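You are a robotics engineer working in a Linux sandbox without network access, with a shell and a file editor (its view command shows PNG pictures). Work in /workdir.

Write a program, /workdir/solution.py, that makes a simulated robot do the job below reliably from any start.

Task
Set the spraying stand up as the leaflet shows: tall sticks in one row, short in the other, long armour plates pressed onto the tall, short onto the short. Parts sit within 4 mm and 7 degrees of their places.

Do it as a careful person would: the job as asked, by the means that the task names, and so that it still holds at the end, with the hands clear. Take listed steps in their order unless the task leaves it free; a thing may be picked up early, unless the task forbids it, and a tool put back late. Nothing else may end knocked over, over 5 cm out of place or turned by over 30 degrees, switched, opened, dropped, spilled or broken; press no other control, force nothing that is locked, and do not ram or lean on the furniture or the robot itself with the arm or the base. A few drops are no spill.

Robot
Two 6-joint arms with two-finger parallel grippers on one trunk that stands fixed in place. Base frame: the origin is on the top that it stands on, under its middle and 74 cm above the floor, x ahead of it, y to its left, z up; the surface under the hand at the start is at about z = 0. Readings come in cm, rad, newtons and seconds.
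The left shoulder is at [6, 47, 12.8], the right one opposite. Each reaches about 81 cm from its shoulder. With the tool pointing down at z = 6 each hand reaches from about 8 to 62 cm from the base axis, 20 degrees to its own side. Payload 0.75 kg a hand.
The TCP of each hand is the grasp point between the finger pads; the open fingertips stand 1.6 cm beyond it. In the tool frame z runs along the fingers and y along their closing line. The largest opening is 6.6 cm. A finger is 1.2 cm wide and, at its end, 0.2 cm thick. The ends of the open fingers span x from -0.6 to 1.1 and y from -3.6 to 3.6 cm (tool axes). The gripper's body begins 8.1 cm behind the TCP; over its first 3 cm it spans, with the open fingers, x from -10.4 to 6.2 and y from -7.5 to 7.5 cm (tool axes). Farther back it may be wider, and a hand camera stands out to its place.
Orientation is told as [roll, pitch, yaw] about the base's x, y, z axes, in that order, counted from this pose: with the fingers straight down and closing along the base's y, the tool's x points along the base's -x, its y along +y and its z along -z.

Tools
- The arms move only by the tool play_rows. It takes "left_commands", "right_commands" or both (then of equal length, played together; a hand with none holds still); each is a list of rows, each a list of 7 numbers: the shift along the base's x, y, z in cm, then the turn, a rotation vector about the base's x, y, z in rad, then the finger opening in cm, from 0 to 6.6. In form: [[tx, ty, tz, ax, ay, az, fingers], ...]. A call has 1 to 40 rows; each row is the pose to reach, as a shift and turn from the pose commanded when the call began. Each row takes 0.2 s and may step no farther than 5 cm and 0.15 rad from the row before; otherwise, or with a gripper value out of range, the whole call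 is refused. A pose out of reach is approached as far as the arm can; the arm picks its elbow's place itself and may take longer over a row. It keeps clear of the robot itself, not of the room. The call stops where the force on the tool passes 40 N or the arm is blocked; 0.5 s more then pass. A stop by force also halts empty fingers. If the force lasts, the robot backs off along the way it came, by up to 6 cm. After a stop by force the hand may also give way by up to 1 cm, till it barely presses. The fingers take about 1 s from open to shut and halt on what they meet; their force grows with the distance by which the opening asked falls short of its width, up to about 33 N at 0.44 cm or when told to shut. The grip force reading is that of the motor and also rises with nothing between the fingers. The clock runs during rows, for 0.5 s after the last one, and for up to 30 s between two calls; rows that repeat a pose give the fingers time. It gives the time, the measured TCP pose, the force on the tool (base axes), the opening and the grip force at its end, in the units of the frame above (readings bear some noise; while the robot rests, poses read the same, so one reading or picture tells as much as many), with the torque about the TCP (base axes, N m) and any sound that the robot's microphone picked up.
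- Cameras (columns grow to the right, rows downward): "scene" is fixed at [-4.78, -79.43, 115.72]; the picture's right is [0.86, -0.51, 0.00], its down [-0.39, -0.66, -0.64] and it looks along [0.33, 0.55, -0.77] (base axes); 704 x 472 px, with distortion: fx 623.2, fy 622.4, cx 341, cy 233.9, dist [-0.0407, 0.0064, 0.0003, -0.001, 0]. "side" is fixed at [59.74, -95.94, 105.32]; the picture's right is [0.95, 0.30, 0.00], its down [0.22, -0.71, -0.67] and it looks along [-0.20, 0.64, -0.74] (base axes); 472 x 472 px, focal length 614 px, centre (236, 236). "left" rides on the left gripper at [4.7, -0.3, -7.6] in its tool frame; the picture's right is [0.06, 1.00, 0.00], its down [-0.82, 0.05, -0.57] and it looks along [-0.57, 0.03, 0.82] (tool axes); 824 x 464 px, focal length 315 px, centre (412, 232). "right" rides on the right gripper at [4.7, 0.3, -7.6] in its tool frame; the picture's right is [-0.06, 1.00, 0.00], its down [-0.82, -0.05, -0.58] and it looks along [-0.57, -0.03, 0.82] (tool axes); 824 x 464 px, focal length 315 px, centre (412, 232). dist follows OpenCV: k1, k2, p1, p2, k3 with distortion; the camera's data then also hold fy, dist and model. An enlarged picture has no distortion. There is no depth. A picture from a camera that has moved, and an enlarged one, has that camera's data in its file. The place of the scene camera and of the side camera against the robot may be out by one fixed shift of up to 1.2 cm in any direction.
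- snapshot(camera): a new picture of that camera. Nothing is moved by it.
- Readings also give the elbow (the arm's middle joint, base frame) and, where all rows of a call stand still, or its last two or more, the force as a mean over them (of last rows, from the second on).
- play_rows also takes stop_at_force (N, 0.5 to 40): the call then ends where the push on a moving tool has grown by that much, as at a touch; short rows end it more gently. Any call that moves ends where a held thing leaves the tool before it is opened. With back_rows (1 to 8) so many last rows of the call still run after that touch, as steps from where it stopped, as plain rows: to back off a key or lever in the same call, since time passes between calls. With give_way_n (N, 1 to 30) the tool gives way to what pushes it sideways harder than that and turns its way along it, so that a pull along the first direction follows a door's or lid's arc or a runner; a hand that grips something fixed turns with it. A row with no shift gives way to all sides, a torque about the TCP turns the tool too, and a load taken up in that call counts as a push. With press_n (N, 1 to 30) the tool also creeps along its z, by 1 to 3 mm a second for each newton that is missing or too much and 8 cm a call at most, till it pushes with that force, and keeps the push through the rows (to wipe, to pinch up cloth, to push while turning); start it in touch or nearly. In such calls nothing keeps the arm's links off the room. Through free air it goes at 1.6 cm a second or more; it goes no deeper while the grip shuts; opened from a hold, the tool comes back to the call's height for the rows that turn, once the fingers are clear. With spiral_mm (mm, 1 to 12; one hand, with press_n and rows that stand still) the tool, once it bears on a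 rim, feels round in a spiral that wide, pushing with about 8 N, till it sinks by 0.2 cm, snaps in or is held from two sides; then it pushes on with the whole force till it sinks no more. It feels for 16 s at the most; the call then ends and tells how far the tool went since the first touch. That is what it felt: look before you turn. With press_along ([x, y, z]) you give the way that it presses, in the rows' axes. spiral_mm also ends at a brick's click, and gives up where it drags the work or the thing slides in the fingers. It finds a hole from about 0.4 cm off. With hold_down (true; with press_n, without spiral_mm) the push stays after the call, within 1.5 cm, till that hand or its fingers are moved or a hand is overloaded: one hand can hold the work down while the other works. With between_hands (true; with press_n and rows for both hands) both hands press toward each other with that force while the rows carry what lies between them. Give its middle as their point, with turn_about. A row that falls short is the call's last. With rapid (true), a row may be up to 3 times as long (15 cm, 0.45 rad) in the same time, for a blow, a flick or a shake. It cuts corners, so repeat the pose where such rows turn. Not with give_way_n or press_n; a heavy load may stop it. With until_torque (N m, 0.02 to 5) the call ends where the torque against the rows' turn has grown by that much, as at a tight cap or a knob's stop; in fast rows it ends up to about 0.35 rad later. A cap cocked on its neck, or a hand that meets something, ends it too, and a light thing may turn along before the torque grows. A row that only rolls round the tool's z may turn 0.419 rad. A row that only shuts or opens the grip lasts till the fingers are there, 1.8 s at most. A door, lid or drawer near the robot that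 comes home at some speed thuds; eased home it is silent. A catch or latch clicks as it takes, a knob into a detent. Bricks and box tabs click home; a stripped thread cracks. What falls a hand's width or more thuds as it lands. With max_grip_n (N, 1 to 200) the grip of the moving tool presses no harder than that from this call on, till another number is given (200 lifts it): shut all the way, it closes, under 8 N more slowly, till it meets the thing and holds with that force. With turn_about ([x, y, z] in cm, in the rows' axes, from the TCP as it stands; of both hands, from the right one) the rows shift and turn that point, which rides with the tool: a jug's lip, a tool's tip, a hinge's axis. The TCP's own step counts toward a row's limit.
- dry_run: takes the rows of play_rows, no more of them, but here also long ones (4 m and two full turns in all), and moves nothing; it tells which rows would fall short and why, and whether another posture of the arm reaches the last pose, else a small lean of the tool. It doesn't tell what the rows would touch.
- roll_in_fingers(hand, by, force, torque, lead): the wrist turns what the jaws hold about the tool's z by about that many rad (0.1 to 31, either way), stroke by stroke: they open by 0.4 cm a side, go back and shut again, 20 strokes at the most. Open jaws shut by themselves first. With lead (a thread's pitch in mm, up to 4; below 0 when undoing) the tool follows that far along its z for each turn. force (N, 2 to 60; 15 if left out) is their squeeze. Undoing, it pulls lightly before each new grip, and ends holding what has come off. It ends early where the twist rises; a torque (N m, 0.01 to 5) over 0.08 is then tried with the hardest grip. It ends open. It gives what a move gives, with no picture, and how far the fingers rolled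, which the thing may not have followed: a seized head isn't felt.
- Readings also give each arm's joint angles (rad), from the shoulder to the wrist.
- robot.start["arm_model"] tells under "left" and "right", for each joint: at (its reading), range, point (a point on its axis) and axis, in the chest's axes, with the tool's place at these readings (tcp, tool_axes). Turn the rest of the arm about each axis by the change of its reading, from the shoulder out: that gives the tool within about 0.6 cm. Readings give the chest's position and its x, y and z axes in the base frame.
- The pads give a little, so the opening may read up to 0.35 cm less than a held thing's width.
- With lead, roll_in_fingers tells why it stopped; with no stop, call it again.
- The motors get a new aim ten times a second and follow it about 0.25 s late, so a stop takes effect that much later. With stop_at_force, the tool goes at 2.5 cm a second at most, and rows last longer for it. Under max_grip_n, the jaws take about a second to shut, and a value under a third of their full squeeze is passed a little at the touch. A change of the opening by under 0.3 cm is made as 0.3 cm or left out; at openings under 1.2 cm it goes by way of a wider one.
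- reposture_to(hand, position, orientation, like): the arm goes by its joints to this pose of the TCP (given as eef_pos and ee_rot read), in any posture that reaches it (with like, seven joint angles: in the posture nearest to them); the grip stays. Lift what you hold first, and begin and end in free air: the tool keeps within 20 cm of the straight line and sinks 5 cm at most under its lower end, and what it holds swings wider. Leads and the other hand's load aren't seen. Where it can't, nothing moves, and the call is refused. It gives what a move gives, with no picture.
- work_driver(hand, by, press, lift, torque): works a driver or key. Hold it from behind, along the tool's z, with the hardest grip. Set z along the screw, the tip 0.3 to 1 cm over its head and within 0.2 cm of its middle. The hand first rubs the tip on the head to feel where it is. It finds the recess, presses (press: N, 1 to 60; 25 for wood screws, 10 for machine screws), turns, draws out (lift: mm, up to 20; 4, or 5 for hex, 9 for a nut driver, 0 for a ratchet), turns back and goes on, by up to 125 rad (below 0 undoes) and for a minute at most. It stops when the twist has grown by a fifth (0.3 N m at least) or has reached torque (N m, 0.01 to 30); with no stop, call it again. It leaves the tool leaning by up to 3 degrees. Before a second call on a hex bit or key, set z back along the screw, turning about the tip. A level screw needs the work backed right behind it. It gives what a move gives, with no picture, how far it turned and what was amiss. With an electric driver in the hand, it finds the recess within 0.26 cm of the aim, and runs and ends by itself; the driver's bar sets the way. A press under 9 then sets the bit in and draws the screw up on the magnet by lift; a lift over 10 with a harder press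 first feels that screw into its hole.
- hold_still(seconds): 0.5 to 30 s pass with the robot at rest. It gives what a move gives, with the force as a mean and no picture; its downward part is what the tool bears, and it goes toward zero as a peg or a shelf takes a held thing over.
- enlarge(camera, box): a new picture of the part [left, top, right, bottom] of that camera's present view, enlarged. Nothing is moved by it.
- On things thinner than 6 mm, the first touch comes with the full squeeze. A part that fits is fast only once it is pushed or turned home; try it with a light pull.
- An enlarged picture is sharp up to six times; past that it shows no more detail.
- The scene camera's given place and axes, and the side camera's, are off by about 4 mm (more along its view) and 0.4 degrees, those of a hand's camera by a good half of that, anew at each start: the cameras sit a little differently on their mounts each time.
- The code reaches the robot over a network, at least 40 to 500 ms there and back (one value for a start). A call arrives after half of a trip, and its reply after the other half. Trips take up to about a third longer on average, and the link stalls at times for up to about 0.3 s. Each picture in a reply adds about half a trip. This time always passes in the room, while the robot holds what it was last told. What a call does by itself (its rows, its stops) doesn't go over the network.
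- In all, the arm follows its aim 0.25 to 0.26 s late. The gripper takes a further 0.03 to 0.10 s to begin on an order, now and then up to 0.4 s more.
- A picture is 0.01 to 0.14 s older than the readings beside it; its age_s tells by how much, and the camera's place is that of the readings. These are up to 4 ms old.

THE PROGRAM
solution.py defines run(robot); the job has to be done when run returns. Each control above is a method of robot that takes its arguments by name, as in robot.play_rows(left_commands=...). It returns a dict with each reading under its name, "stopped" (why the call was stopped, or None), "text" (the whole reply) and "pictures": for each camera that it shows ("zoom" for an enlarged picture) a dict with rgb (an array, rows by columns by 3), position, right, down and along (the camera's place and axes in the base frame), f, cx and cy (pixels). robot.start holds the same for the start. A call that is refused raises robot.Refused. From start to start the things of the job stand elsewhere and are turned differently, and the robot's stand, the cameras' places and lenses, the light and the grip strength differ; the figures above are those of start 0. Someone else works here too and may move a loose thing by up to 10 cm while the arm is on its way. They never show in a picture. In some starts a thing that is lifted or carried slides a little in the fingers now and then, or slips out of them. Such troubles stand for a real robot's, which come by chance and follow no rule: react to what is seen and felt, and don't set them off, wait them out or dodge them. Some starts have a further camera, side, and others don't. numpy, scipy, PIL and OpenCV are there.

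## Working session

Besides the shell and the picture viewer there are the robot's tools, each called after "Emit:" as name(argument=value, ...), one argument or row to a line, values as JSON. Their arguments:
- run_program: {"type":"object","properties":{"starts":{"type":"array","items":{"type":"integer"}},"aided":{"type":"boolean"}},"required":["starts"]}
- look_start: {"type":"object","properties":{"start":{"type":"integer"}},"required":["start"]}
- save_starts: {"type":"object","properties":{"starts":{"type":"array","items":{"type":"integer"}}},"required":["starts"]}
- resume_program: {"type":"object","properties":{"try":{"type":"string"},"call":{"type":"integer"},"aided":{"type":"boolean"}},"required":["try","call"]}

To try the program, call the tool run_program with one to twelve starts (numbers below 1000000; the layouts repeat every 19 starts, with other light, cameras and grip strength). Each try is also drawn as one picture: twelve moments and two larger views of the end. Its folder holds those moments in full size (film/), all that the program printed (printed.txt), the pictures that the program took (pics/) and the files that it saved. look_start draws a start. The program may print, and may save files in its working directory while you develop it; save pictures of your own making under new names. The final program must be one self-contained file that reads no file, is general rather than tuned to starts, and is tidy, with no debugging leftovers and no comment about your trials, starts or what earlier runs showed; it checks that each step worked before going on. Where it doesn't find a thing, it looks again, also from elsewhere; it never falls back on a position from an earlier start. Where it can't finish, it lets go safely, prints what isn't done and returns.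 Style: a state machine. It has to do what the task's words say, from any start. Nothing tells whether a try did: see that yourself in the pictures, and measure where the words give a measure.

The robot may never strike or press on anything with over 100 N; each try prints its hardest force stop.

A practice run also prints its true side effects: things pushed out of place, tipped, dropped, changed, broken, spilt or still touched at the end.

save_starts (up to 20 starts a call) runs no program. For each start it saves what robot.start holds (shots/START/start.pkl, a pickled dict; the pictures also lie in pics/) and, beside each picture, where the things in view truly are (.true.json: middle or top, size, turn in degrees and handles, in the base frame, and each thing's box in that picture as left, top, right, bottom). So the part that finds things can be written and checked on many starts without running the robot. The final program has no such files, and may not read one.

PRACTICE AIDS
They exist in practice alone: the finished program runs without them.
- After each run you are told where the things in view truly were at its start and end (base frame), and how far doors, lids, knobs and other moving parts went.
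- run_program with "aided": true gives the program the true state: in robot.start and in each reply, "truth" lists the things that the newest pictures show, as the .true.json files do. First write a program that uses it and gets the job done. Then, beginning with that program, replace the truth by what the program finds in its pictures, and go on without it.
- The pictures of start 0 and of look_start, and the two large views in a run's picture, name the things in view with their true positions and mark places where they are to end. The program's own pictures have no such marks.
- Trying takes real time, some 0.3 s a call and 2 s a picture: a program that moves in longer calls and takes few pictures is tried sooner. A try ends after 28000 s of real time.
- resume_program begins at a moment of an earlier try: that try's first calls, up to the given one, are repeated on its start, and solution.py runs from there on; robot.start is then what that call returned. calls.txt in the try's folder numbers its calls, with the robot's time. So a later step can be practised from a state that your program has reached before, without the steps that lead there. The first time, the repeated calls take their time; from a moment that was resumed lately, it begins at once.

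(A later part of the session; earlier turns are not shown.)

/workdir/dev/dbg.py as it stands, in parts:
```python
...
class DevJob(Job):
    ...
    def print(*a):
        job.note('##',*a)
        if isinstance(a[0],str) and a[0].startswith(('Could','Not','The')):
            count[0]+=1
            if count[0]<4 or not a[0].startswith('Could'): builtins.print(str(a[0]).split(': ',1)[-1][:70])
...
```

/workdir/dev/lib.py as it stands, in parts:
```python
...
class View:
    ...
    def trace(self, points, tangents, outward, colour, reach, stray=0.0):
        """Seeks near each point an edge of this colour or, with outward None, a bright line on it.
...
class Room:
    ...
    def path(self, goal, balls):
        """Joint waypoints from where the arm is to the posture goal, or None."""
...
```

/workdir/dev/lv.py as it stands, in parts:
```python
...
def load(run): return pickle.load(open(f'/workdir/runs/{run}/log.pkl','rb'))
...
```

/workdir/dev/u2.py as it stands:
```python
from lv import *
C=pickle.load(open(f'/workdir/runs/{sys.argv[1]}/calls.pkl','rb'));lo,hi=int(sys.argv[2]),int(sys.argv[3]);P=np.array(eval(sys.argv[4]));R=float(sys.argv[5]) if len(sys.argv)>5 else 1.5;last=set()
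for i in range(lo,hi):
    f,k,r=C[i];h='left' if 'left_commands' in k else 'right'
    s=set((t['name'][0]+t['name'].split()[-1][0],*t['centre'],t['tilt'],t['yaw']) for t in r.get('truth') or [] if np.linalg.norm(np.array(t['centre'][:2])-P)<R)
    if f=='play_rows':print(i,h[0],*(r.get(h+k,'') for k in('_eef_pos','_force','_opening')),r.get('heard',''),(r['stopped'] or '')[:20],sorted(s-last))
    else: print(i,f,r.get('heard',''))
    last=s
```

View /workdir/v/sheet.png

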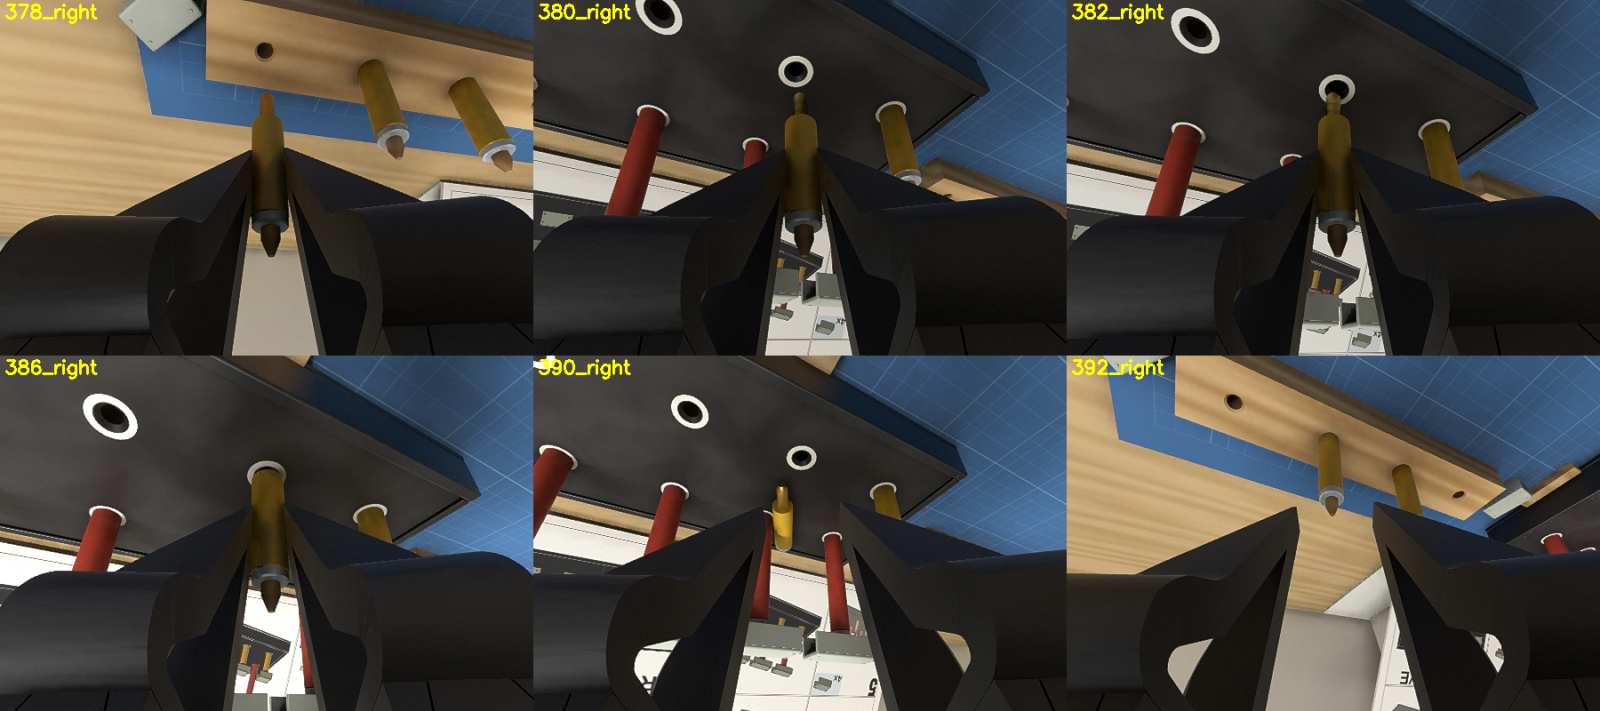

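```bash
cd /workdir/dev && cat > rel.py <<'E'
import pickle,glob,re,numpy as np,os
rows=[]
for d in sorted(glob.glob('/workdir/runs/0[234]*')):
    if not os.path.exists(d+'/calls.pkl') or not os.path.exists(d+'/trace.txt'): continue
    try: C=pickle.load(open(d+'/calls.pkl','rb'))
    except Exception: continue
    if not any(r.get('truth') for _,_,r in C[:30]): continue
    for l in open(d+'/trace.txt'):
        m=re.match(r'INSERT>RELEASE call (\d+)-(\d+)',l)
        if not m: continue
        a,b=int(m[1]),int(m[2])
        if b>=len(C): continue
        j=b-1
        while C[j][0]!='play_rows': j-=1
        h='left' if 'left_commands' in C[j][1] else 'right'
        r0,r1=C[j][2],C[b][2]
        if not r0.get('truth') or not r1.get('truth'): continue
        P=np.array(r0[h+'_eef_pos'])
        st=lambda r:[t for t in r['truth'] if 'stick' in t['name']]
        s0=min(st(r0),key=lambda t:np.linalg.norm(np.array(t['centre'][:2])-P[:2]))
        s1=min(st(r1),key=lambda t:np.linalg.norm(np.array(t['centre'])-s0['centre']))
        spin=0
        for t in st(r0):
            if t is s0 or abs(t['centre'][2]-5.7)>0.9: continue
            u=min(st(r1),key=lambda u:np.linalg.norm(np.array(u['centre'])-t['centre']))
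            if np.linalg.norm(np.array(u['centre'])-t['centre'])<1: spin=max(spin,abs((u['yaw']-t['yaw']+180)%360-180))
        F=np.array(r0[h+'_force']);F1=np.array(r1[h+'_force'])
        rows.append((os.path.basename(d),b,s0['tilt'],s0['centre'][2],np.linalg.norm((F-F1)[:2]),(F-F1)[2],np.linalg.norm(np.array(s1['centre'])-s0['centre']),spin,abs((s1['yaw']-s0['yaw']+180)%360-180)))
print(len(rows))
A=np.array([r[2:] for r in rows],float)
for lo,hi in((0,1),(1,2),(2,4),(4,6),(6,99)):
    m=(A[:,2]>=lo)&(A[:,2]<hi);print('side',lo,hi,m.sum(),'spin>10',(A[m,5]>10).sum(),'moved',(A[m,4]>0.6).sum())
for lo,hi in((-99,1),(1,2),(2,4),(4,6),(6,99)):
    m=(A[:,3]>=lo)&(A[:,3]<hi);print('down',lo,hi,m.sum(),'spin>10',(A[m,5]>10).sum(),'moved',(A[m,4]>0.6).sum())
for t in range(6):
    m=A[:,0]==t;print('tilt',t,m.sum(),'spin>10',(A[m,5]>10).sum(),'moved',(A[m,4]>0.6).sum())
for r in rows:
    if r[7]>10 or r[6]>0.6: print(r[0],r[1],np.round(r[2:],1))
E
python rel.py
```

```text
985
side 0 1 98 spin>10 3 moved 0
side 1 2 156 spin>10 5 moved 6
side 2 4 219 spin>10 5 moved 6
side 4 6 165 spin>10 1 moved 5
side 6 99 347 spin>10 9 moved 7
down -99 1 144 spin>10 8 moved 6
down 1 2 95 spin>10 2 moved 5
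down 2 4 200 spin>10 5 moved 8
down 4 6 218 spin>10 2 moved 2
down 6 99 328 spin>10 6 moved 3
tilt 0 121 spin>10 0 moved 1
tilt 1 388 spin>10 4 moved 4
tilt 2 297 spin>10 6 moved 9
tilt 3 167 spin>10 11 moved 7
tilt 4 10 spin>10 2 moved 3
tilt 5 2 spin>10 0 moved 0
028_start62 381 [ 2.   5.   8.3 -2.   0.2 11.  23. ]
029_start64 156 [ 2.   7.1  4.3 -0.6  0.6  0.   2. ]
029_start64 409 [1.  5.6 5.7 1.9 0.6 0.  8. ]
029_start64 460 [ 1.   5.6  6.   0.9  0.6  1.  14. ]
029_start65 374 [2.  5.6 2.4 3.5 0.6 0.  0. ]
029_start65 400 [2.  5.6 1.1 1.6 0.6 0.  9. ]
029_start65 427 [ 3.   5.6  5.   4.6  0.6  1.  65. ]
029_start66 144 [  3.    6.8  12.    2.1   5.   82.  120. ]
029_start66 270 [ 2.   6.9  1.7 -1.   5.2 92.  10. ]
029_start67 364 [  2.    5.5   4.9   2.3   2.9   6.  129. ]
029_start67 398 [  2.    5.5   0.8   0.2   0.6  23.  170. ]
029_start67 418 [ 1.   5.5  1.6 -1.2  0.5 62.  12. ]
029_start67 442 [  1.    5.5   0.9   0.5   0.2 140.   52. ]
029_start67 1349 [3.  5.6 2.8 1.6 0.6 1.  9. ]
029_start68 377 [ 1.   5.6  1.2  1.2  0.6 95.  97. ]
029_start68 406 [  1.    5.4  10.7   4.7   0.4  57.  165. ]
029_start68 431 [ 2.   5.4  2.2  1.4  0.4 58.  12. ]
029_start68 559 [1.  5.6 8.  2.9 0.6 0.  0. ]
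029_start70 426 [  4.    5.4   3.2   0.7   5.2  31.  104. ]
029_start70 592 [ 3.   5.4  7.5  3.1  0.4 57.   9. ]
029_start71 342 [ 3.   5.2  1.5 -1.8  2.   4.  79. ]
029_start71 444 [ 2.   5.6  3.9  2.2  0.6  1.  24. ]
029_start72 100 [  4.    6.8   1.2   2.7   5.4 118.  176. ]
029_start74 53 [2.  7.1 3.6 1.3 0.6 0.  1. ]
029_start74 105 [ 2.   7.1 19.7  2.6  0.6 91.  10. ]
029_start75 389 [ 4.   5.3 11.8  7.5  1.2  7.  88. ]
029_start75 417 [ 2.   5.3 10.6  3.8  3.2  1.  42. ]
029_start75 443 [ 2.   5.5  2.9  0.   0.5 14.  25. ]
029_start75 1565 [  3.    5.4   5.5   0.2   0.4  30.  118. ]
029_start75 1609 [ 0.   5.6  7.9 -0.4  0.6  0.   0. ]
031_start95 505 [  3.    5.1   6.9   7.9   0.2 123.   87. ]
033_start76 181 [  3.    5.2   1.5   8.2   4.2  53.  134. ]
033_start79 214 [  3.    5.    0.7   3.2   0.1 100.   28. ]
033_start82 117 [ 3.   6.6  3.7  4.9  5.  74.  48. ]
033_start84 208 [  3.    5.1   3.   11.6   0.2 150.   79. ]
033_start89 215 [  3.    5.2  10.2   7.6   0.3 157.   62. ]
033_start96 192 [  3.    5.1   9.7   8.2   0.3 129.   24. ]
043_start163 345 [  3.    5.    6.7   9.3   4.9 110.  171. ]
```

```bash
cd /workdir/dev && cat >> rel.py <<'E'
print('----')
import collections
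for run in sorted(set(r[0][:3] for r in rows)):
    R=np.array([r[2:] for r in rows if r[0][:3]==run],float)
    print(run,len(R),np.bincount(R[:,0].astype(int),minlength=5),'jolts',((R[:,5]>10)|(R[:,4]>0.7)).sum(),'out',(R[:,4]>1).sum())
E
python rel.py | sed -n '/----/,$p'; diff ../src_031/90_job.py ../src_034/90_job.py | head -80; diff ../src_034/25_arm.py ../src/25_arm.py
```

```text
----
024 40 [ 6 10 18  6  0] jolts 0 out 0
028 96 [ 9 24 32 28  3] jolts 1 out 0
029 105 [ 6 32 43 16  7  1] jolts 18 out 8
030 91 [16 20 26 29  0] jolts 0 out 0
031 91 [13 34 26 18  0] jolts 1 out 0
032 40 [ 5 11 15  9  0] jolts 0 out 0
033 110 [15 39 27 29  0] jolts 6 out 2
034 99 [17 44 29  9  0] jolts 0 out 0
035 98 [10 57 29  2  0] jolts 0 out 0
036 30 [ 2 17  9  2  0] jolts 0 out 0
037 24 [ 3 12  5  4  0] jolts 0 out 0
041 108 [13 59 26  9  0  1] jolts 0 out 0
043 53 [ 6 29 12  6  0] jolts 1 out 1
11a12
>     TRY_ON = "try a plate lightly on a stick"
29a31
>     MAX_TOUCH_UPS = {State.THUMB: 3, State.TURN: 12}
38c40
<         self.twist, self.opening = np.eye(4), WIDE_OPEN
---
>         self.twist, self.opening, self.passing = np.eye(4), WIDE_OPEN, False
40c42
<         self.cleared, self.inspected = set(), set()
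---
>         self.cleared, self.inspected, self.touch_ups = set(), set(), collections.Counter()
157a160,171
>     def bring_over(self, place, max_cost=np.inf):
>         """Carries the held part over this place, if that is ready for it and in reach."""
>         hold, room = self.hold, Room(self.world, self.arm)
>         grasps = Grasps([(inv(hold.T), hold.width, 0.0, hold.firm)])
>         reach = Reach([room], hold.kind, place, grasps, (0,) if place.mount or place.in_hole else hold.kind.SETTLING)
>         reach.check(0, 0)
>         if reach.best[0, 0] >= max_cost or not self.world.is_ready(hold.kind, place):
>             return False
>         chosen, self.opening = reach.choices[0, 0]
>         self.place, self.twist = place, inv(place.T) @ chosen
>         return self.try_travel(shifted(chosen @ inv(hold.T), LIFT * EZ))
> 
161d174
<         part.failures += 1
211,216c224,229
<             if isinstance(part.kind, Plate) and part.failures < self.MAX_FAILURES:
<                 self.place = Place(self.world.seat(*mount), mount=mount)
<                 if not part.home and part.failures < self.MAX_FAILURES - 1:
<                     return State.THUMB
<                 if abs(self.world.skew(mount)) > self.SKEW_TOLERANCE:
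<                     return State.TURN
---
>             needs = {State.THUMB: not part.home, State.TURN: abs(self.world.skew(mount)) > self.SKEW_TOLERANCE}
>             for state, most in self.MAX_TOUCH_UPS.items():
>                 if isinstance(part.kind, Plate) and needs[state] and self.touch_ups[part, state] < most:
>                     self.touch_ups[part, state] += 1
>                     self.place = Place(self.world.seat(*mount), mount=mount)
>                     return state
248c261
<             world.loose = [part for part in world.loose if part.kind is not kind]
---
>             world.loose = [part for part in world.loose if part.kind.colour != kind.colour]
257c270
<                     and part.best_scale < 12]
---
>                     and part.best_scale < (17 if world.missing(part.kind) < 0 else 12)]
305c318,319
<         hold, world = self.hold, self.world
---
>         """On the way to its own stick, a plate is tried on those that have not borne one yet."""
>         hold, world, goal = self.hold, self.world, self.leg.place
310,322c324,329
<         room, grasps = Room(world, self.arm), Grasps([(inv(hold.T), hold.width, 0.0, hold.firm)])
<         places = []
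<         if hold.attempts <= 6:
<             places = [self.place] + (world.open_places(hold.kind) if self.place.mount else [])
<         for place in places + world.resting_places(hold.kind):
<             on_mat = not (place.mount or place.in_hole)
<             reach = Reach([room], hold.kind, place, grasps, hold.kind.SETTLING if on_mat else (0,))
<             reach.check(0, 0)
<             if np.isfinite(reach.best[0, 0]) and world.is_ready(hold.kind, place):
<                 chosen, self.opening = reach.choices[0, 0]
<                 self.place, self.twist = place, inv(place.T) @ chosen
<                 if self.try_travel(shifted(chosen @ inv(hold.T), LIFT * EZ)):
<                     return State.ALIGN
---
>         untried = world.untried_places(hold.kind) if isinstance(hold.kind, Plate) and goal.mount else []
>         self.passing = hold.attempts <= 2 and any(self.bring_over(place, 6.0) for place in untried
>                                                   if place.mount != goal.mount)
>         places = [goal] + (world.open_places(hold.kind) if goal.mount else []) if hold.attempts <= 6 else []
>         if self.passing or any(map(self.bring_over, places + world.resting_places(hold.kind))):
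>             return State.ALIGN
340c347
<                 return State.INSERT if stick else State.PRESS
---
>                 return State.INSERT if stick else State.TRY_ON
353c360
4a5
> TIPS = np.array([0.15, 0, FINGER_TIP])
196a198,199
>         if apply(self.tool, point)[2] - target[2] > 0.12:
>             self.relax()
```

```bash
cd /workdir && grep -n "" runs/043_start164/trace.txt | sed -n '30,140p' | cut -c1-200
```

```text
30:ALIGN>INSERT call 112-118 look 39 t None cpu 2.7 
31:INSERT>RELEASE call 118-123 look 40 t 240.9 cpu 0.3 
32:RELEASE>CHECK call 123-125 look 40 t 245.4 cpu 0.0 
33:CHECK>CHOOSE call 125-126 look 41 t None cpu 1.1 [ 0.03 -0.02  0.03 -0.27 -0.02 -0.07]False
34:CHOOSE>APPROACH call 126-126 look 41 t None cpu 0.6 right long plate [14.39 -3.73  1.15] z[-0.25 -0.    0.97] w1.8 -> 1 cost 3.1 z[ 0.06 -0.18 -0.98]
35:## Could not hover over the part and measure it: the long plate does not show where it was
36:APPROACH>RECOVER call 126-129 look 42 t None cpu 0.2 
37:RECOVER>CHOOSE call 129-131 look 43 t None cpu 1.1 
38:CHOOSE>APPROACH call 131-131 look 43 t None cpu 0.3 right long plate [ 8.42 13.57  0.64] z[-0.  0.  1.] w1.8 -> 1 cost 3.2 z[-0.28  0.26 -0.92]
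39:APPROACH>GRIP call 131-133 look 44 t None cpu 0.6 
40:GRIP>CARRY call 133-140 look 45 t 275.9 cpu 0.6 
41:CARRY>ALIGN call 140-142 look 46 t 280.2 cpu 0.2 
42:ALIGN>PRESS call 142-148 look 48 t None cpu 2.0 
43:PRESS>RELEASE call 148-159 look 49 t 303.2 cpu 1.4 
44:RELEASE>CHECK call 159-161 look 49 t 306.9 cpu 0.0 
45:CHECK>CHOOSE call 161-162 look 50 t None cpu 1.9 [-0.01 -0.04  0.04 -0.07  0.5  -0.7 ]True
46:APPROACH>GRIP call 162-165 look 51 t None cpu 1.3 
47:GRIP>CARRY call 165-175 look 52 t 333.0 cpu 0.2 
48:## DROP [([38.2, 14.8, 1.4], 90), ([47.2, -0.1, 0.6], 90)]
49:CHOOSE>APPROACH call 181-181 look 53 t None cpu 0.7 left long plate [46.66 40.85  0.66] z[-0.01  0.01  1.  ] w1.8 -> 0 cost 4.3 z[ 0.01  0.5  -0.87]
50:APPROACH>GRIP call 181-183 look 54 t None cpu 5.3 
51:GRIP>CARRY call 183-188 look 55 t 363.6 cpu 2.4 
52:CARRY>ALIGN call 188-191 look 56 t 372.7 cpu 0.3 
53:ALIGN>PRESS call 191-196 look 58 t None cpu 3.5 
54:PRESS>RELEASE call 196-207 look 59 t 394.7 cpu 1.6 
55:RELEASE>CHECK call 207-209 look 59 t 398.4 cpu 0.0 
56:CHECK>CHOOSE call 209-210 look 60 t None cpu 1.5 [-0.05 -0.01 -0.21 -0.18  1.01 -0.46]True
57:CHOOSE>SEARCH call 210-210 look 60 t None cpu 0.0 
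58:SEARCH>CHOOSE call 210-212 look 61 t None cpu 2.2 [1, 0, 0, 0]
59:CHOOSE>SEARCH call 212-212 look 61 t None cpu 0.0 
60:SEARCH>CHOOSE call 212-214 look 62 t None cpu 2.3 [1, 0, 0, 0]
61:CHOOSE>SEARCH call 214-214 look 62 t None cpu 0.0 
62:SEARCH>CHOOSE call 214-217 look 63 t None cpu 1.5 [0, 0, 0, 0]
63:CHOOSE>APPROACH call 217-217 look 63 t None cpu 2.7 left tall stick [38.38 14.37  1.39] z[ 0.93  0.37 -0.  ] w1.2 -> [19.5  9.5  1.4] cost 15.2 z[-0.1   0.24 -0.97]
64:APPROACH>GRIP call 217-220 look 64 t None cpu 1.4 
65:GRIP>CARRY call 220-226 look 65 t 441.0 cpu 0.5 
66:CARRY>ALIGN call 226-229 look 66 t 447.7 cpu 0.3 
67:ALIGN>SET_DOWN call 229-230 look 67 t None cpu 0.6 
68:SET_DOWN>RELEASE call 230-235 look 67 t 456.2 cpu 0.0 
69:RELEASE>CHECK call 235-237 look 67 t 459.9 cpu 0.0 
70:CHECK>CHOOSE call 237-238 look 68 t None cpu 0.4 
71:CHOOSE>APPROACH call 238-238 look 68 t None cpu 0.7 left tall stick [19.02  9.76  1.39] z[-0.5  -0.87 -0.01] w1.2 -> 2 cost 6.2 z[ 0.31  0.54 -0.78]
72:APPROACH>GRIP call 238-240 look 69 t None cpu 1.1 
73:GRIP>CARRY call 240-249 look 70 t 477.5 cpu 0.4 
74:CARRY>ALIGN call 249-252 look 71 t 483.8 cpu 0.3 
75:ALIGN>INSERT call 252-259 look 74 t None cpu 1.2 
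76:INSERT>RELEASE call 259-263 look 75 t 496.3 cpu 0.2 
77:RELEASE>CHECK call 263-265 look 75 t 500.0 cpu 0.0 
78:CHECK>CHOOSE call 265-266 look 76 t None cpu 0.3 [-0.11  0.08 -0.05 -0.22 -0.13 -0.29]False
79:CHOOSE>SHOVE call 266-266 look 76 t None cpu 5.3 
80:## Could not push a lying stick to where the hand has room: the tall stick does not show where it was
81:SHOVE>RECOVER call 266-268 look 77 t None cpu 7.7 
82:RECOVER>CHOOSE call 268-270 look 78 t None cpu 1.1 
83:CHOOSE>SEARCH call 270-270 look 78 t None cpu 0.0 
84:SEARCH>CHOOSE call 270-272 look 79 t None cpu 1.1 [0, 0, 0, 0]
85:CHOOSE>SHOVE call 272-272 look 79 t None cpu 5.0 
86:SHOVE>CHOOSE call 272-281 look 81 t None cpu 8.9 
87:CHOOSE>SEARCH call 281-281 look 81 t None cpu 0.0 
88:SEARCH>CHOOSE call 281-283 look 82 t None cpu 1.6 [0, 0, 0, 0]
89:CHOOSE>SHOVE call 283-283 look 82 t None cpu 5.0 
90:SHOVE>CHOOSE call 283-290 look 84 t None cpu 9.1 
91:CHOOSE>SEARCH call 290-290 look 84 t None cpu 0.0 
92:SEARCH>CHOOSE call 290-294 look 85 t None cpu 3.5 [0, 0, 0, 0]
93:## Could not decide which part goes where next: no tall stick is in sight and in reach
94:CHOOSE>RECOVER call 294-294 look 85 t None cpu 4.7 
95:RECOVER>CHOOSE call 294-296 look 86 t None cpu 4.5 
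96:## Could not decide which part goes where next: no tall stick is in sight and in reach
97:CHOOSE>RECOVER call 296-296 look 86 t None cpu 4.7 
98:RECOVER>CHOOSE call 296-298 look 87 t None cpu 5.1 
99:## Could not decide which part goes where next: no tall stick is in sight and in reach
100:CHOOSE>RECOVER call 298-298 look 87 t None cpu 4.7 
101:## Not done: tall stick 4, long plate 3, long plate 4, short stick 1, short stick 2, short stick 3, short stick 4, short plate 1, short plate 2, short plate 3, short plate 4
102:FINISH>FINISH call 298-300 look 87 t 629.8 cpu 0.0 
```

View /workdir/runs/043_start164/film.png

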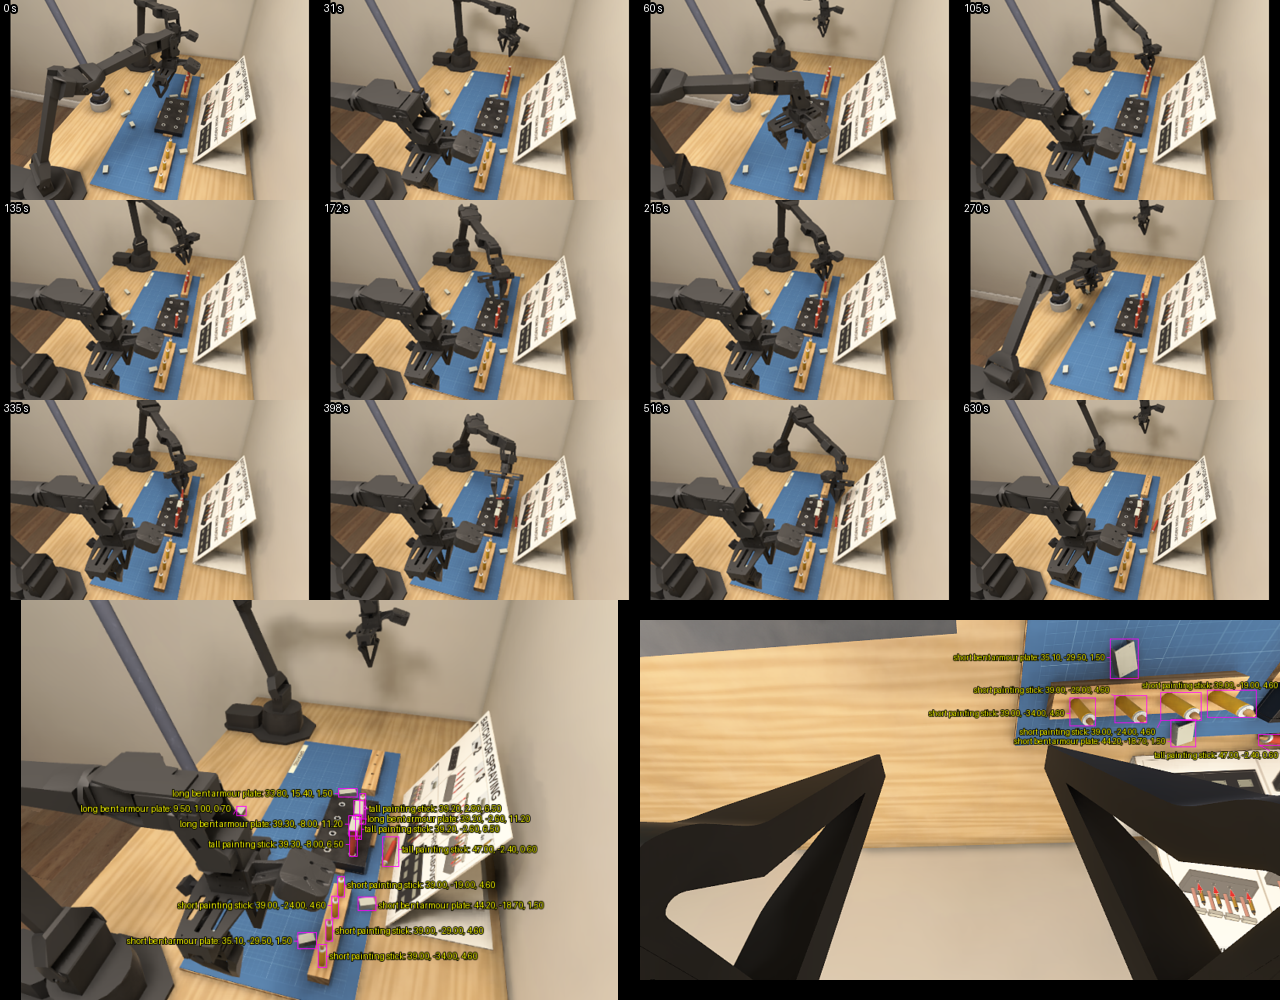

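```bash
cd /workdir/dev && python u2.py 043_start164 146 183 41,2 12 | cut -c1-250; python u2.py 043_start164 266 296 47,-2 6 | cut -c1-200
```

```text
146 r [39.05, -2.98, 13.31] [1.9, 2.9, 2.0] 1.71   [('lp', 39.1, -2.7, 12.4, 0, -90.0), ('ts', 39.2, 2.7, 6.5, 0, -90.0), ('ts', 39.2, 8.1, 6.5, 0, -104.0), ('ts', 39.3, -8.1, 6.5, 0, -105.0), ('ts', 39.3, -2.7, 6.5, 0, -123.0)]
147 snapshot 
148 r [39.13, -2.97, 12.85] [0.6, 0.2, 3.3] 1.71   [('lp', 39.2, -2.7, 11.9, 1, -90.0)]
149 r [39.09, -3.05, 12.4] [0.4, 0.6, 3.4] 1.71   [('lp', 39.2, -2.8, 11.4, 1, -90.0), ('ts', 39.2, -2.8, 6.5, 0, -123.0)]
150 r [39.16, -2.95, 12.25] [2.7, 2.5, 7.0] 1.71   [('lp', 39.2, -2.7, 11.3, 1, -90.0), ('ts', 39.3, -2.7, 6.5, 0, -123.0)]
151 r [39.17, -2.92, 12.23] [4.7, 3.8, 10.8] 1.71   [('lp', 39.3, -2.6, 11.3, 1, -91.0), ('ts', 39.3, -2.7, 6.4, 1, -123.0)]
152 r [39.16, -2.93, 12.22] [2.6, 2.9, 10.7] 1.71   [('lp', 39.2, -2.6, 11.3, 1, -91.0), ('ts', 39.3, -2.7, 6.4, 0, -123.0)]
153 snapshot 
154 r [39.13, -2.98, 12.21] [-1.5, -4.1, 11.3] 1.71   [('lp', 39.2, -2.7, 11.3, 1, -90.0)]
155 r [39.17, -2.96, 12.17] [3.1, 2.5, 16.8] 1.71   [('lp', 39.3, -2.7, 11.2, 1, -90.0)]
156 r [39.15, -2.97, 12.16] [1.2, 1.2, 18.8] 1.71   [('lp', 39.2, -2.7, 11.2, 1, -91.0)]
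157 r [39.1, -3.0, 12.11] [-2.6, -2.9, 20.0] 1.71 snap  [('ts', 39.2, -2.7, 6.4, 0, -123.0)]
158 r [39.11, -3.02, 12.12] [1.9, 1.6, 4.3] 1.71   [('ts', 39.2, -2.7, 6.5, 0, -123.0)]
159 r [38.98, -3.14, 11.87] [3.0, 3.3, 1.4] 3.32   [('lp', 39.3, -2.7, 11.2, 0, -90.0), ('ts', 39.3, -2.7, 6.5, 0, -123.0)]
160 r [39.03, -5.1, 15.67] [0.1, 0.2, -4.6] 3.32   []
161 snapshot 
162 r [32.97, -46.68, 24.56] [6.1, 0.0, 3.2] 3.32   []
163 l [38.06, 9.11, 13.63] [-1.9, 3.3, 0.6] 2.64   []
164 snapshot 
165 l [39.0, 9.02, 11.85] [1.3, -1.9, 3.2] 2.64   []
166 snapshot 
167 l [39.21, 8.66, 9.74] [2.0, -2.0, 3.1] 2.64   []
168 l [39.32, 8.5, 9.63] [2.1, -2.5, 2.3] 2.64   []
169 l [39.28, 8.54, 9.59] [-2.7, 3.1, -0.6] 2.64   []
170 l [39.26, 8.34, 9.6] [-0.5, 1.1, 0.5] 2.64   []
171 l [39.26, 8.38, 9.58] [-0.7, 1.1, 1.0] 1.05   [('ts', 39.3, 8.1, 6.5, 1, -104.0)]
172 l [39.18, 8.45, 9.79] [-0.8, 0.6, -5.8] 1.05   [('lp', 39.2, -2.6, 11.2, 0, -90.0), ('ts', 39.1, 8.2, 6.7, 1, -104.0), ('ts', 39.2, -2.6, 6.5, 0, -123.0), ('ts', 39.2, 2.8, 6.5, 0, -90.0), ('ts', 39.3, -8.0, 6.5, 0, -105.0)]
173 l [39.2, 8.46, 10.24] [-0.5, 1.0, -5.2] 1.05   [('ts', 39.2, 8.2, 7.1, 0, -104.0)]
174 l [39.21, 8.45, 10.73] [-0.8, 0.8, -5.6] 1.05   [('ts', 39.2, 8.2, 7.6, 1, -104.0), ('ts', 39.3, -8.1, 6.5, 0, -105.0)]
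175 l [38.66, 9.27, 10.8] [6.6, -9.1, -0.8] 1.05   [('ts', 38.8, 8.6, 7.7, 7, -104.0), ('ts', 39.2, 2.7, 6.5, 0, -90.0)]
176 l [38.09, 10.13, 10.62] [6.6, -8.9, -1.1] 1.05   [('ts', 38.4, 9.1, 7.7, 15, -105.0)]
177 l [37.64, 10.99, 10.06] [7.3, -7.6, -1.7] 1.05   [('ts', 38.0, 9.6, 7.3, 23, -106.0)]
178 l [37.64, 10.99, 10.07] [0.3, 0.5, -0.4] 2.54   [('lp', 39.3, -3.2, 11.2, 3, -85.0), ('ts', 39.2, 8.2, 6.5, 1, -108.0), ('ts', 39.3, -2.9, 6.5, 3, -118.0), ('ts', 39.5, -7.9, 6.5, 3, 138.0), ('ts', 45.5, -1.2, 2.2, 106, 18.0)]
179 l [35.52, 13.47, 13.82] [4.6, -4.4, -2.0] 2.54   [('lp', 39.3, -2.7, 11.2, 0, -83.0), ('ts', 39.3, -8.1, 6.5, 0, 40.0), ('ts', 39.3, -2.7, 6.5, 0, -115.0), ('ts', 47.2, -0.1, 0.6, 90, -175.0)]
180 snapshot 
181 l [46.21, 38.17, 6.13] [-6.0, 3.0, 0.7] 3.25   []
182 snapshot 
266 l [45.81, 8.71, 7.0] [7.6, -4.6, -1.7] 0.0   [('ts', 47.2, -0.1, 0.6, 90, -175.0)]
267 snapshot 
268 l [45.74, 8.71, 7.03] [2.2, -2.1, -3.0] 3.01   []
269 snapshot 
270 l [40.42, 10.37, 16.27] [5.4, -3.5, -1.0] 6.6   []
271 snapshot 
272 l [45.83, 8.88, 7.07] [0.1, -0.1, 2.4] 0.0   []
273 snapshot 
274 l [46.51, 6.25, 2.3] [-8.6, 6.7, 0.5] 0.0   []
275 l [46.54, 6.2, 2.25] [-7.9, 5.8, 1.5] 0.0   []
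276 l [46.52, 6.2, 2.23] [1.9, -1.8, 1.4] 0.0   []
277 l [46.5, 6.21, 2.2] [4.8, -3.0, 2.2] 0.0   []
278 l [46.53, 2.25, 2.24] [-7.3, 8.3, -0.1] 0.0   [('ts', 47.2, -1.2, 0.6, 90, 175.0)]
279 l [46.21, 4.69, 6.18] [5.6, -4.0, -2.8] 0.0   []
280 snapshot 
281 l [43.55, 8.68, 18.5] [-12.2, 11.4, -5.6] 6.6   []
282 snapshot 
283 l [46.39, 8.33, 6.47] [8.9, -7.7, -1.6] 0.0   []
284 snapshot 
285 l [47.35, 5.49, 3.23] [-8.6, 6.6, 1.0] 0.0   []
286 l [47.31, 5.55, 2.78] [-8.3, 6.2, 0.8] 0.0   []
287 l [47.09, 1.63, 2.87] [-8.4, 7.2, 1.9] 0.0   [('ts', 47.0, -2.4, 0.6, 90, 170.0)]
288 l [46.02, 3.75, 6.45] [9.4, -9.9, -2.2] 0.0   [('ts', 47.0, -2.4, 0.6, 90, 169.0)]
289 snapshot 
290 l [33.42, 46.99, 25.17] [5.8, -0.1, 3.3] 0.0   []
291 r [42.27, -27.56, 23.8] [-6.7, -4.5, -3.0] 6.6   []
292 r [38.64, -7.84, 18.89] [-7.3, -8.8, -3.4] 6.6   []
293 snapshot 
294 r [38.69, -7.77, 18.86] [-3.4, -4.3, -1.8] 6.6   []
295 snapshot 
```

```bash
cd /workdir/dev && python u2.py 043_start163 396 428 40,6 9 | cut -c1-280; cat lv.py | head -70
```

```text
396 l [39.27, 3.16, 9.19] [1.3, -1.7, 2.4] 2.74   [('lp', 44.2, 2.8, 11.2, 0, -89.0), ('lp', 44.3, 8.2, 11.2, 0, 91.0), ('ss', 38.8, -2.6, 5.0, 0, -103.0), ('ss', 38.8, 2.8, 5.0, 0, -104.0), ('ss', 38.9, 8.2, 5.0, 0, 84.0), ('ss', 43.5, 3.9, 3.8, 90, 115.0), ('ts', 44.2, 2.8, 6.5
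397 snapshot 
398 l [40.56, 3.92, 6.25] [0.9, -2.0, 2.8] 2.74   []
399 snapshot 
400 l [41.78, 3.36, 5.34] [-5.5, 7.3, 1.4] 2.74   [('lp', 44.3, 8.1, 11.2, 0, 91.0), ('ts', 44.3, 8.1, 6.5, 0, -102.0)]
401 l [41.88, 3.21, 5.34] [-4.4, 4.1, 4.7] 2.74   []
402 l [41.9, 3.22, 5.33] [-3.0, 4.1, 1.6] 2.7   []
403 l [41.85, 3.33, 5.32] [-2.4, 3.7, 2.1] 2.66   []
404 l [41.85, 3.34, 5.32] [-1.0, 1.3, 6.8] 2.66   [('lp', 44.3, 8.2, 11.2, 0, 91.0), ('ts', 44.3, 8.2, 6.5, 0, -102.0)]
405 l [41.85, 3.34, 5.32] [0.3, -1.4, 7.0] 2.66   []
406 l [41.84, 3.34, 5.32] [-1.2, 3.5, 2.4] 2.66   []
407 l [41.84, 3.43, 5.3] [-0.8, 1.3, 2.5] 1.04   [('lp', 44.2, 2.7, 11.2, 0, -90.0), ('lp', 44.3, 8.1, 11.2, 0, 91.0), ('ss', 38.8, 2.7, 5.0, 3, -106.0), ('ss', 43.6, 3.8, 3.8, 90, 116.0), ('ts', 44.2, 2.7, 6.5, 0, -104.0), ('ts', 44.3, 8.1, 6.5, 0, -102.0)]
408 l [41.91, 3.61, 7.3] [0.2, -0.6, -4.1] 1.04   [('ss', 38.8, 2.7, 5.0, 0, -105.0), ('ss', 43.7, 4.0, 5.8, 90, 116.0)]
409 snapshot 
410 l [41.54, 0.12, 18.19] [-3.6, 7.5, -2.0] 0.0  stopped in row 4 (le [('lp', 44.2, 2.8, 11.2, 0, -98.0), ('lp', 44.3, 8.1, 11.2, 0, 75.0), ('ss', 41.6, 5.9, 3.8, 90, -69.0), ('ts', 44.2, 2.8, 6.5, 0, -113.0), ('ts', 44.3, 8.1, 6.5, 0, -118.0)]
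411 l [41.55, 0.15, 18.28] [-3.5, 7.3, -2.0] 2.99   []
412 snapshot 
413 l [39.6, 5.22, 10.24] [-5.2, 6.7, 0.4] 1.69   []
414 snapshot 
415 l [40.09, 5.57, 6.94] [2.2, -2.0, 2.9] 1.69   [('ss', 38.8, 2.7, 5.0, 2, -97.0)]
416 snapshot 
417 l [40.63, 5.68, 5.4] [1.7, -0.7, 2.7] 1.69   [('ss', 38.7, 2.7, 5.0, 3, -97.0)]
418 l [40.73, 5.74, 5.09] [1.9, -1.3, 2.8] 1.69   []
419 l [40.75, 5.75, 5.04] [-5.1, 9.6, 1.5] 1.69   []
420 l [40.77, 5.74, 4.99] [-1.9, 4.9, 2.4] 1.69   []
421 l [40.76, 5.77, 4.97] [0.2, 3.9, 2.3] 1.69   [('lp', 44.2, 8.1, 11.2, 0, 75.0), ('ts', 44.2, 8.1, 6.5, 0, -118.0)]
422 l [40.74, 5.78, 4.97] [-2.5, 7.5, 0.7] 1.04   [('ss', 38.7, 2.8, 5.0, 3, -94.0), ('ss', 38.8, 8.2, 5.0, 0, 84.0), ('ss', 41.5, 5.9, 3.8, 90, -68.0)]
423 l [40.15, 5.29, 7.67] [3.5, -6.0, -2.7] 1.04   [('ss', 38.8, 2.8, 5.0, 0, -93.0), ('ss', 40.9, 5.5, 6.5, 90, -70.0)]
424 snapshot 
425 l [28.54, 5.18, 14.16] [3.1, -9.7, 0.7] 1.04   [('lp', 41.8, 6.3, 11.7, 19, 66.0), ('ts', 43.1, 7.3, 7.3, 19, -127.0)]
426 l [26.31, -2.04, 6.03] [1.4, -2.2, 1.1] 1.04   []
427 snapshot 
import pickle,numpy as np,sys,cv2,json,time
sys.path.insert(0,'/workdir/dev')
from lib import *
np.set_printoptions(precision=2,suppress=True,linewidth=200)
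def mkview(e):
    v=View(e['p'],e['bal']);v.T=e['T'];v.tool=e['tool'];v.raw=e['p']['rgb'];v.tag=e.get('tag','');v.e=e
    if e['p']['f']<400: v.hide_fingers(e['opening'])
    return v
def load(run): return pickle.load(open(f'/workdir/runs/{run}/log.pkl','rb'))
def sheet(ims,n=2,scale=1,name='z'):
    ims=list(ims)
    while len(ims)%n: ims.append(ims[0]*0)
    im=np.vstack([np.hstack(ims[i:i+n]) for i in range(0,len(ims),n)])
    if scale!=1: im=cv2.resize(im,None,fx=scale,fy=scale,interpolation=cv2.INTER_AREA)
    cv2.imwrite(f'/workdir/v/{name}.png',im[:,:,::-1])
def drawbox(im,v,T,half,col=(0,255,0),k=1,o=(0,0)):
    import itertools
    C=np.array(list(itertools.product((-1,1),repeat=3)))
    for i in range(8):
        for j in range(i):
            if np.abs(C[i]-C[j]).sum()==2:
                p=(v.project(apply(T,np.linspace(C[i],C[j],12)*half))-o+0.5)*k-0.5;p=p[np.isfinite(p).all(1)&(np.abs(p)<5000).all(1)]
                if len(p)>1: cv2.polylines(im,[(p*16).astype(np.int32)],False,col,1,cv2.LINE_AA,4)
def truth(s):
    import re
    out=[];on=False
    for l in open('/workdir/v/a1.txt'):
        if l.startswith('start'): on=int(l.split()[1])==s%19;continue
        if on:
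            m=re.match(r'\s*(\w+) .*?(\w+) (\[.*?\]) (\[.*?\]) (\S+) (\S+)',l);out.append((m[1]+' '+m[2],np.array(eval(m[3])),float(m[5]),float(m[6]),eval(m[4])))
    return out
def mkworld(L):
    S=L[-1]['stand'];cal=Calibration(('left','right'),np.r_[S[:2,3],np.arctan2(S[1,0],S[0,0])])
    return World(cal,L[0]['mat'],[(6,47,0),(6,-47,0)])
KINDS={k.name:k for k in STEPS}
def load2(run):
    import glob,os
    L=load(run);P=sorted((f for f in glob.glob(f'/workdir/runs/{run}/pics/*.png') if not os.path.basename(f).startswith('000')),key=lambda f:int(os.path.basename(f).split('_')[0]))
    assert len(P)>=len(L),(len(P),len(L))
    for e,f in zip(L,P): e['file']=f
    return L
def view2(e):
    p=json.load(open(e['file'][:-3]+'json'));p['rgb']=cv2.imread(e['file'])[:,:,::-1]
    v=View(p,e['bal']);v.T=e['T'];v.tool=e['tool'];v.raw=np.ascontiguousarray(p['rgb']);v.e=e;v.marks=e['marks'];v.hide_fingers(e['opening']);v.blend_label(e['mat']);return v
class FakeArm:
    def __init__(s,y): s.kin=type('K',(),dict(shoulder=np.array([6,y,12.8])))
def world2(e,parts=True):
    S=e['stand'];cal=Calibration(('left','right'),np.r_[S[:2,3],np.arctan2(S[1,0],S[0,0])])
    w=World(cal,e['mat'],[FakeArm(47),FakeArm(-47)]);w.racks={KINDS[k]:r for k,r in e['racks'].items()};w.leaflet=e['leaflet']
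    if parts:
        w.loose=[Part(KINDS[k],T) for k,T in e['loose']];w.mounted={(KINDS[k],i):Part(KINDS[k],w.seat(KINDS[k],i)) for k,i in e['mounted']}
    return w
def to_true(e,start):
    T=truth(start);m=np.mean([t[1][:2] for t in T if 'stick' in t[0]],0)-[8.65,0]
    return flat_pose(*m,0)@inv(e['mat'])
def tname(t): n=t['name'].split();return n[0]+' '+n[-1]
def crop_draw(v,centre,half,k,draw):
    c=v.project(centre);o=np.maximum((c-half).astype(int),0);im=np.zeros((2*half,2*half,3),np.uint8);a=v.raw[o[1]:o[1]+2*half,o[0]:o[0]+2*half];im[:a.shape[0],:a.shape[1]]=a
    im=cv2.resize(im,None,fx=k,fy=k,interpolation=cv2.INTER_CUBIC)
    def dots(P,col):
        for p in v.project(P):
            if np.isfinite(p).all(): cv2.circle(im,tuple(((p-o+.5)*k-.5).round().astype(int)),1,col,-1)
    draw(dots);return im
def outline_pts(kind,T,v): return apply(T,kind.outline(apply(inv(T),v.eye))[0])

def plot(x,y,c=None,xr=None,yr=None,title='',w=300,h=300):
    x,y=np.asarray(x,float),np.asarray(y,float);xr=xr or (np.nanmin(x),np.nanmax(x)+1e-9);yr=yr or (np.nanmin(y),np.nanmax(y)+1e-9)
    im=np.full((h,w,3),255,np.uint8);X=lambda v:int((v-xr[0])/(xr[1]-xr[0])*(w-1));Y=lambda v:int((yr[1]-v)/(yr[1]-yr[0])*(h-1))
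    for v in np.linspace(*yr,9): cv2.line(im,(0,Y(v)),(w,Y(v)),(220,220,220))
    cv2.line(im,(X(0),0),(X(0),h),(150,150,150));cv2.line(im,(0,Y(0)),(w,Y(0)),(150,150,150));cv2.rectangle(im,(0,0),(w-1,h-1),(0,0,0))
```

```bash
cd /workdir/dev && sed -n '70,140p' lv.py; cat ../src/20_kin.py | sed -n 1,116p
```

```text
    cv2.line(im,(X(0),0),(X(0),h),(150,150,150));cv2.line(im,(0,Y(0)),(w,Y(0)),(150,150,150));cv2.rectangle(im,(0,0),(w-1,h-1),(0,0,0))
    c=np.zeros(len(x)) if c is None else np.asarray(c,float);c=(c-c.min())/(np.ptp(c)+1e-9)
    for a,b,k in zip(x,y,c):
        if np.isfinite(a+b): cv2.circle(im,(X(a),Y(np.clip(b,*yr))),2,(int(255*k),60,int(255-255*k)),-1)
    cv2.putText(im,f'{title} y{yr[0]:.3g}..{yr[1]:.3g}',(4,14),0,0.45,(0,0,0),1,cv2.LINE_AA);return im
class FakeRobot:
    def __init__(s,n): s.start=pickle.load(open(f'/workdir/shots/{n%19}/start.pkl','rb'))
def world3(e,st):
    """world with real arms at a log entry"""
    w=world2(e);w.calibration.x=e['x'].copy();r=FakeRobot(st);w.arms=[Arm(r,h,w.calibration) for h in('left','right')]
    for a in w.arms: a.q=a.kin.inverse(pose(a.kin.shoulder+(27,0,11),tool_rotation(0,10*DEG)))
    a=w.arms[e['arm']=='right'];a.q=e['q'];a.opening=e['opening'];return w,a
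def yl(T):
    z=T[:3,2];y=T[:3,1];h=np.arctan2(-y[0],y[1]);d=np.array([np.cos(h),np.sin(h),0]);return f'{h/DEG:.0f}/{np.arctan2(z@d,-z[2])/DEG:.0f}'
# -------------------------------------------------------------- kinematics

class Kinematics:
    """Forward and inverse kinematics of one arm, for stacks of postures."""
    MOVING = [0, 1, 3, 4, 5, 6]

    def __init__(self, model, chest):
        self.q0 = np.array(model["at"])[self.MOVING]
        self.limits = np.array(model["range"])[self.MOVING]
        self.points = np.array(model["point"])[self.MOVING] + chest
        self.axes = unit(np.array(model["axis"])[self.MOVING])
        self.tool = pose(np.array(model["tcp"]) + chest, orthonormal(model["tool_axes"]))
        self.cross = np.array([np.cross(np.eye(3), axis) for axis in self.axes])
        self.shoulder, elbow, wrist = self.points[[1, 2, 4]]
        self.wrist_in_tool = apply(inv(self.tool), wrist)
        outward = unit((wrist - self.shoulder) * [1, 1, 0])
        bones = np.array([elbow - self.shoulder, wrist - elbow])
        self.lengths = np.linalg.norm(bones, axis=1)
        upper, fore = np.arctan2(bones[:, 2], bones @ outward)
        self.angles0 = np.array([np.arctan2(outward[1], outward[0]), upper, fore - upper])
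        self.signs = np.sign([self.axes[0, 2], *(self.axes[1:3] @ np.cross(outward, EZ))])
        self.bend0 = angle_about(self.axes[4], self.axes[3], self.axes[5])

    def _turn(self, joint, angle):
        K, angle = self.cross[joint], np.asarray(angle)[..., None, None]
        return np.eye(3) + np.sin(angle) * K + (1 - np.cos(angle)) * (K @ K)

    def chain(self, q):
        """Tool poses, and a point and the axis of every joint."""
        q = np.asarray(q, float)
        R = np.broadcast_to(np.eye(3), q.shape[:-1] + (3, 3))
        t = np.zeros(q.shape[:-1] + (3,))
        points, axes = [], []
        for j in range(6):
            points.append(R @ self.points[j] + t)
            axes.append(R @ self.axes[j])
            R = R @ self._turn(j, q[..., j] - self.q0[j])
            t = points[-1] - R @ self.points[j]
        T = np.zeros(q.shape[:-1] + (4, 4))
        T[..., :3, :3], T[..., :3, 3], T[..., 3, 3] = R, t, 1
        return T @ self.tool, np.stack(points, -2), np.stack(axes, -2)

    def forward(self, q):
        return self.chain(q)[0]

    def inverse(self, T):
        """Elbow-up postures for the tool poses T; NaN where out of reach."""
        R = T[..., :3, :3]
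        wrist = R @ self.wrist_in_tool + T[..., :3, 3] - self.shoulder
        span = np.linalg.norm(wrist, axis=-1)
        a, b = self.lengths
        with np.errstate(invalid="ignore"):
            upper = np.arcsin(wrist[..., 2] / span) + np.arccos((a * a + span ** 2 - b * b) / (2 * a * span))
            elbow = -np.arccos((span ** 2 - a * a - b * b) / (2 * a * b))
        angles = np.stack([np.arctan2(wrist[..., 1], wrist[..., 0]), upper, elbow], -1)
        turn = np.zeros(span.shape + (6,))
        turn[..., :3] = wrap(angles - self.angles0) * self.signs
        arm = self._turn(0, turn[..., 0]) @ self._turn(1, turn[..., 1]) @ self._turn(2, turn[..., 2])
        rest = np.swapaxes(arm, -1, -2) @ R @ self.tool[:3, :3].T
        roll_axis = rest @ self.axes[5]
        bend = np.arccos(np.clip(roll_axis @ self.axes[3], -1, 1))
        turn[..., 4] = np.sign(self.bend0) * bend - self.bend0
        bent = self._turn(4, turn[..., 4])
        turn[..., 3] = angle_about(self.axes[3], bent @ self.axes[5], roll_axis)
        rest = np.swapaxes(self._turn(3, turn[..., 3]) @ bent, -1, -2) @ rest
        turn[..., 5] = angle_about(self.axes[5], self.axes[4], rest @ self.axes[4])
        return wrap(self.q0 + turn)

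    def comfort(self, q):
        """Least room left (rad) to a joint limit, a stretched elbow or a straight wrist."""
        limits = np.minimum(q - self.limits[:, 0], self.limits[:, 1] - q).min(-1)
        elbow = -(self.angles0[2] + self.signs[2] * (q[..., 2] - self.q0[2])) - 0.35
        wrist = np.abs(self.bend0 + q[..., 4] - self.q0[4]) - 0.25
        return np.nan_to_num(np.minimum(limits, np.minimum(elbow, wrist)), nan=-9.0)

    def gravity_arms(self, q):
        """Lever of the hand's weight about each joint, in units of 30 cm."""
        T, points, axes = self.chain(q)
        centre = T[..., :3, 3] - 12 * T[..., :3, 2] - 2 * T[..., :3, 0]
        return np.sum(axes * np.cross(centre[..., None, :] - points, -EZ), -1) / 30


class Calibration:
    """Kalman filter over both arms' errors and the stand's place on the mat."""
    OFFSET, SAG, PLAY, BASE, EYE = slice(0, 6), slice(6, 12), slice(12, 18), slice(18, 21), slice(21, 27)
    SIZE = 27
    PLAY_SIGMA = np.array([1.5, 1.5, 1.5, 2.5, 2.5, 3.0]) * 1e-3

    def __init__(self, names, stand):
        per_arm = np.r_[np.array([2, 2, 2, 4, 4, 4]) * DEG, 0, 0.01, 0.01, 0.02, 0.02, 0,
                        self.PLAY_SIGMA, 1.5, 1.5, 0.4, [0.25] * 3, [0.3 * DEG] * 3]
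        self.blocks = {name: slice(3 + i * self.SIZE, 3 + (i + 1) * self.SIZE) for i, name in enumerate(names)}
        self.x = np.r_[stand, np.zeros(self.SIZE * len(names))]
        self.P = np.diag(np.r_[0.2, 0.2, 1.0 * DEG, np.tile(per_arm, len(names))] ** 2)

    @property
    def stand(self):
        return flat_pose(*self.x[:3])

    def errors(self, name):
        return self.x[self.blocks[name]]

    def loosen_stand(self):
        """A push may shift the stand within its cleats."""
        self.P[:3, :3] += np.diag([0.06, 0.06, 0.25 * DEG]) ** 2

    def forget_play(self, name, travel):
        """The play in a joint changes as the arm moves on."""
        keep = np.exp(-(np.abs(travel) + 0.3 * np.abs(travel).max()) / 0.15)
        index = np.arange(len(self.x))[self.blocks[name]][self.PLAY]
        self.x[index] *= keep
        self.P[index] *= keep[:, None]
        self.P[:, index] *= keep
        self.P[index, index] += (1 - keep ** 2) * self.PLAY_SIGMA ** 2
```

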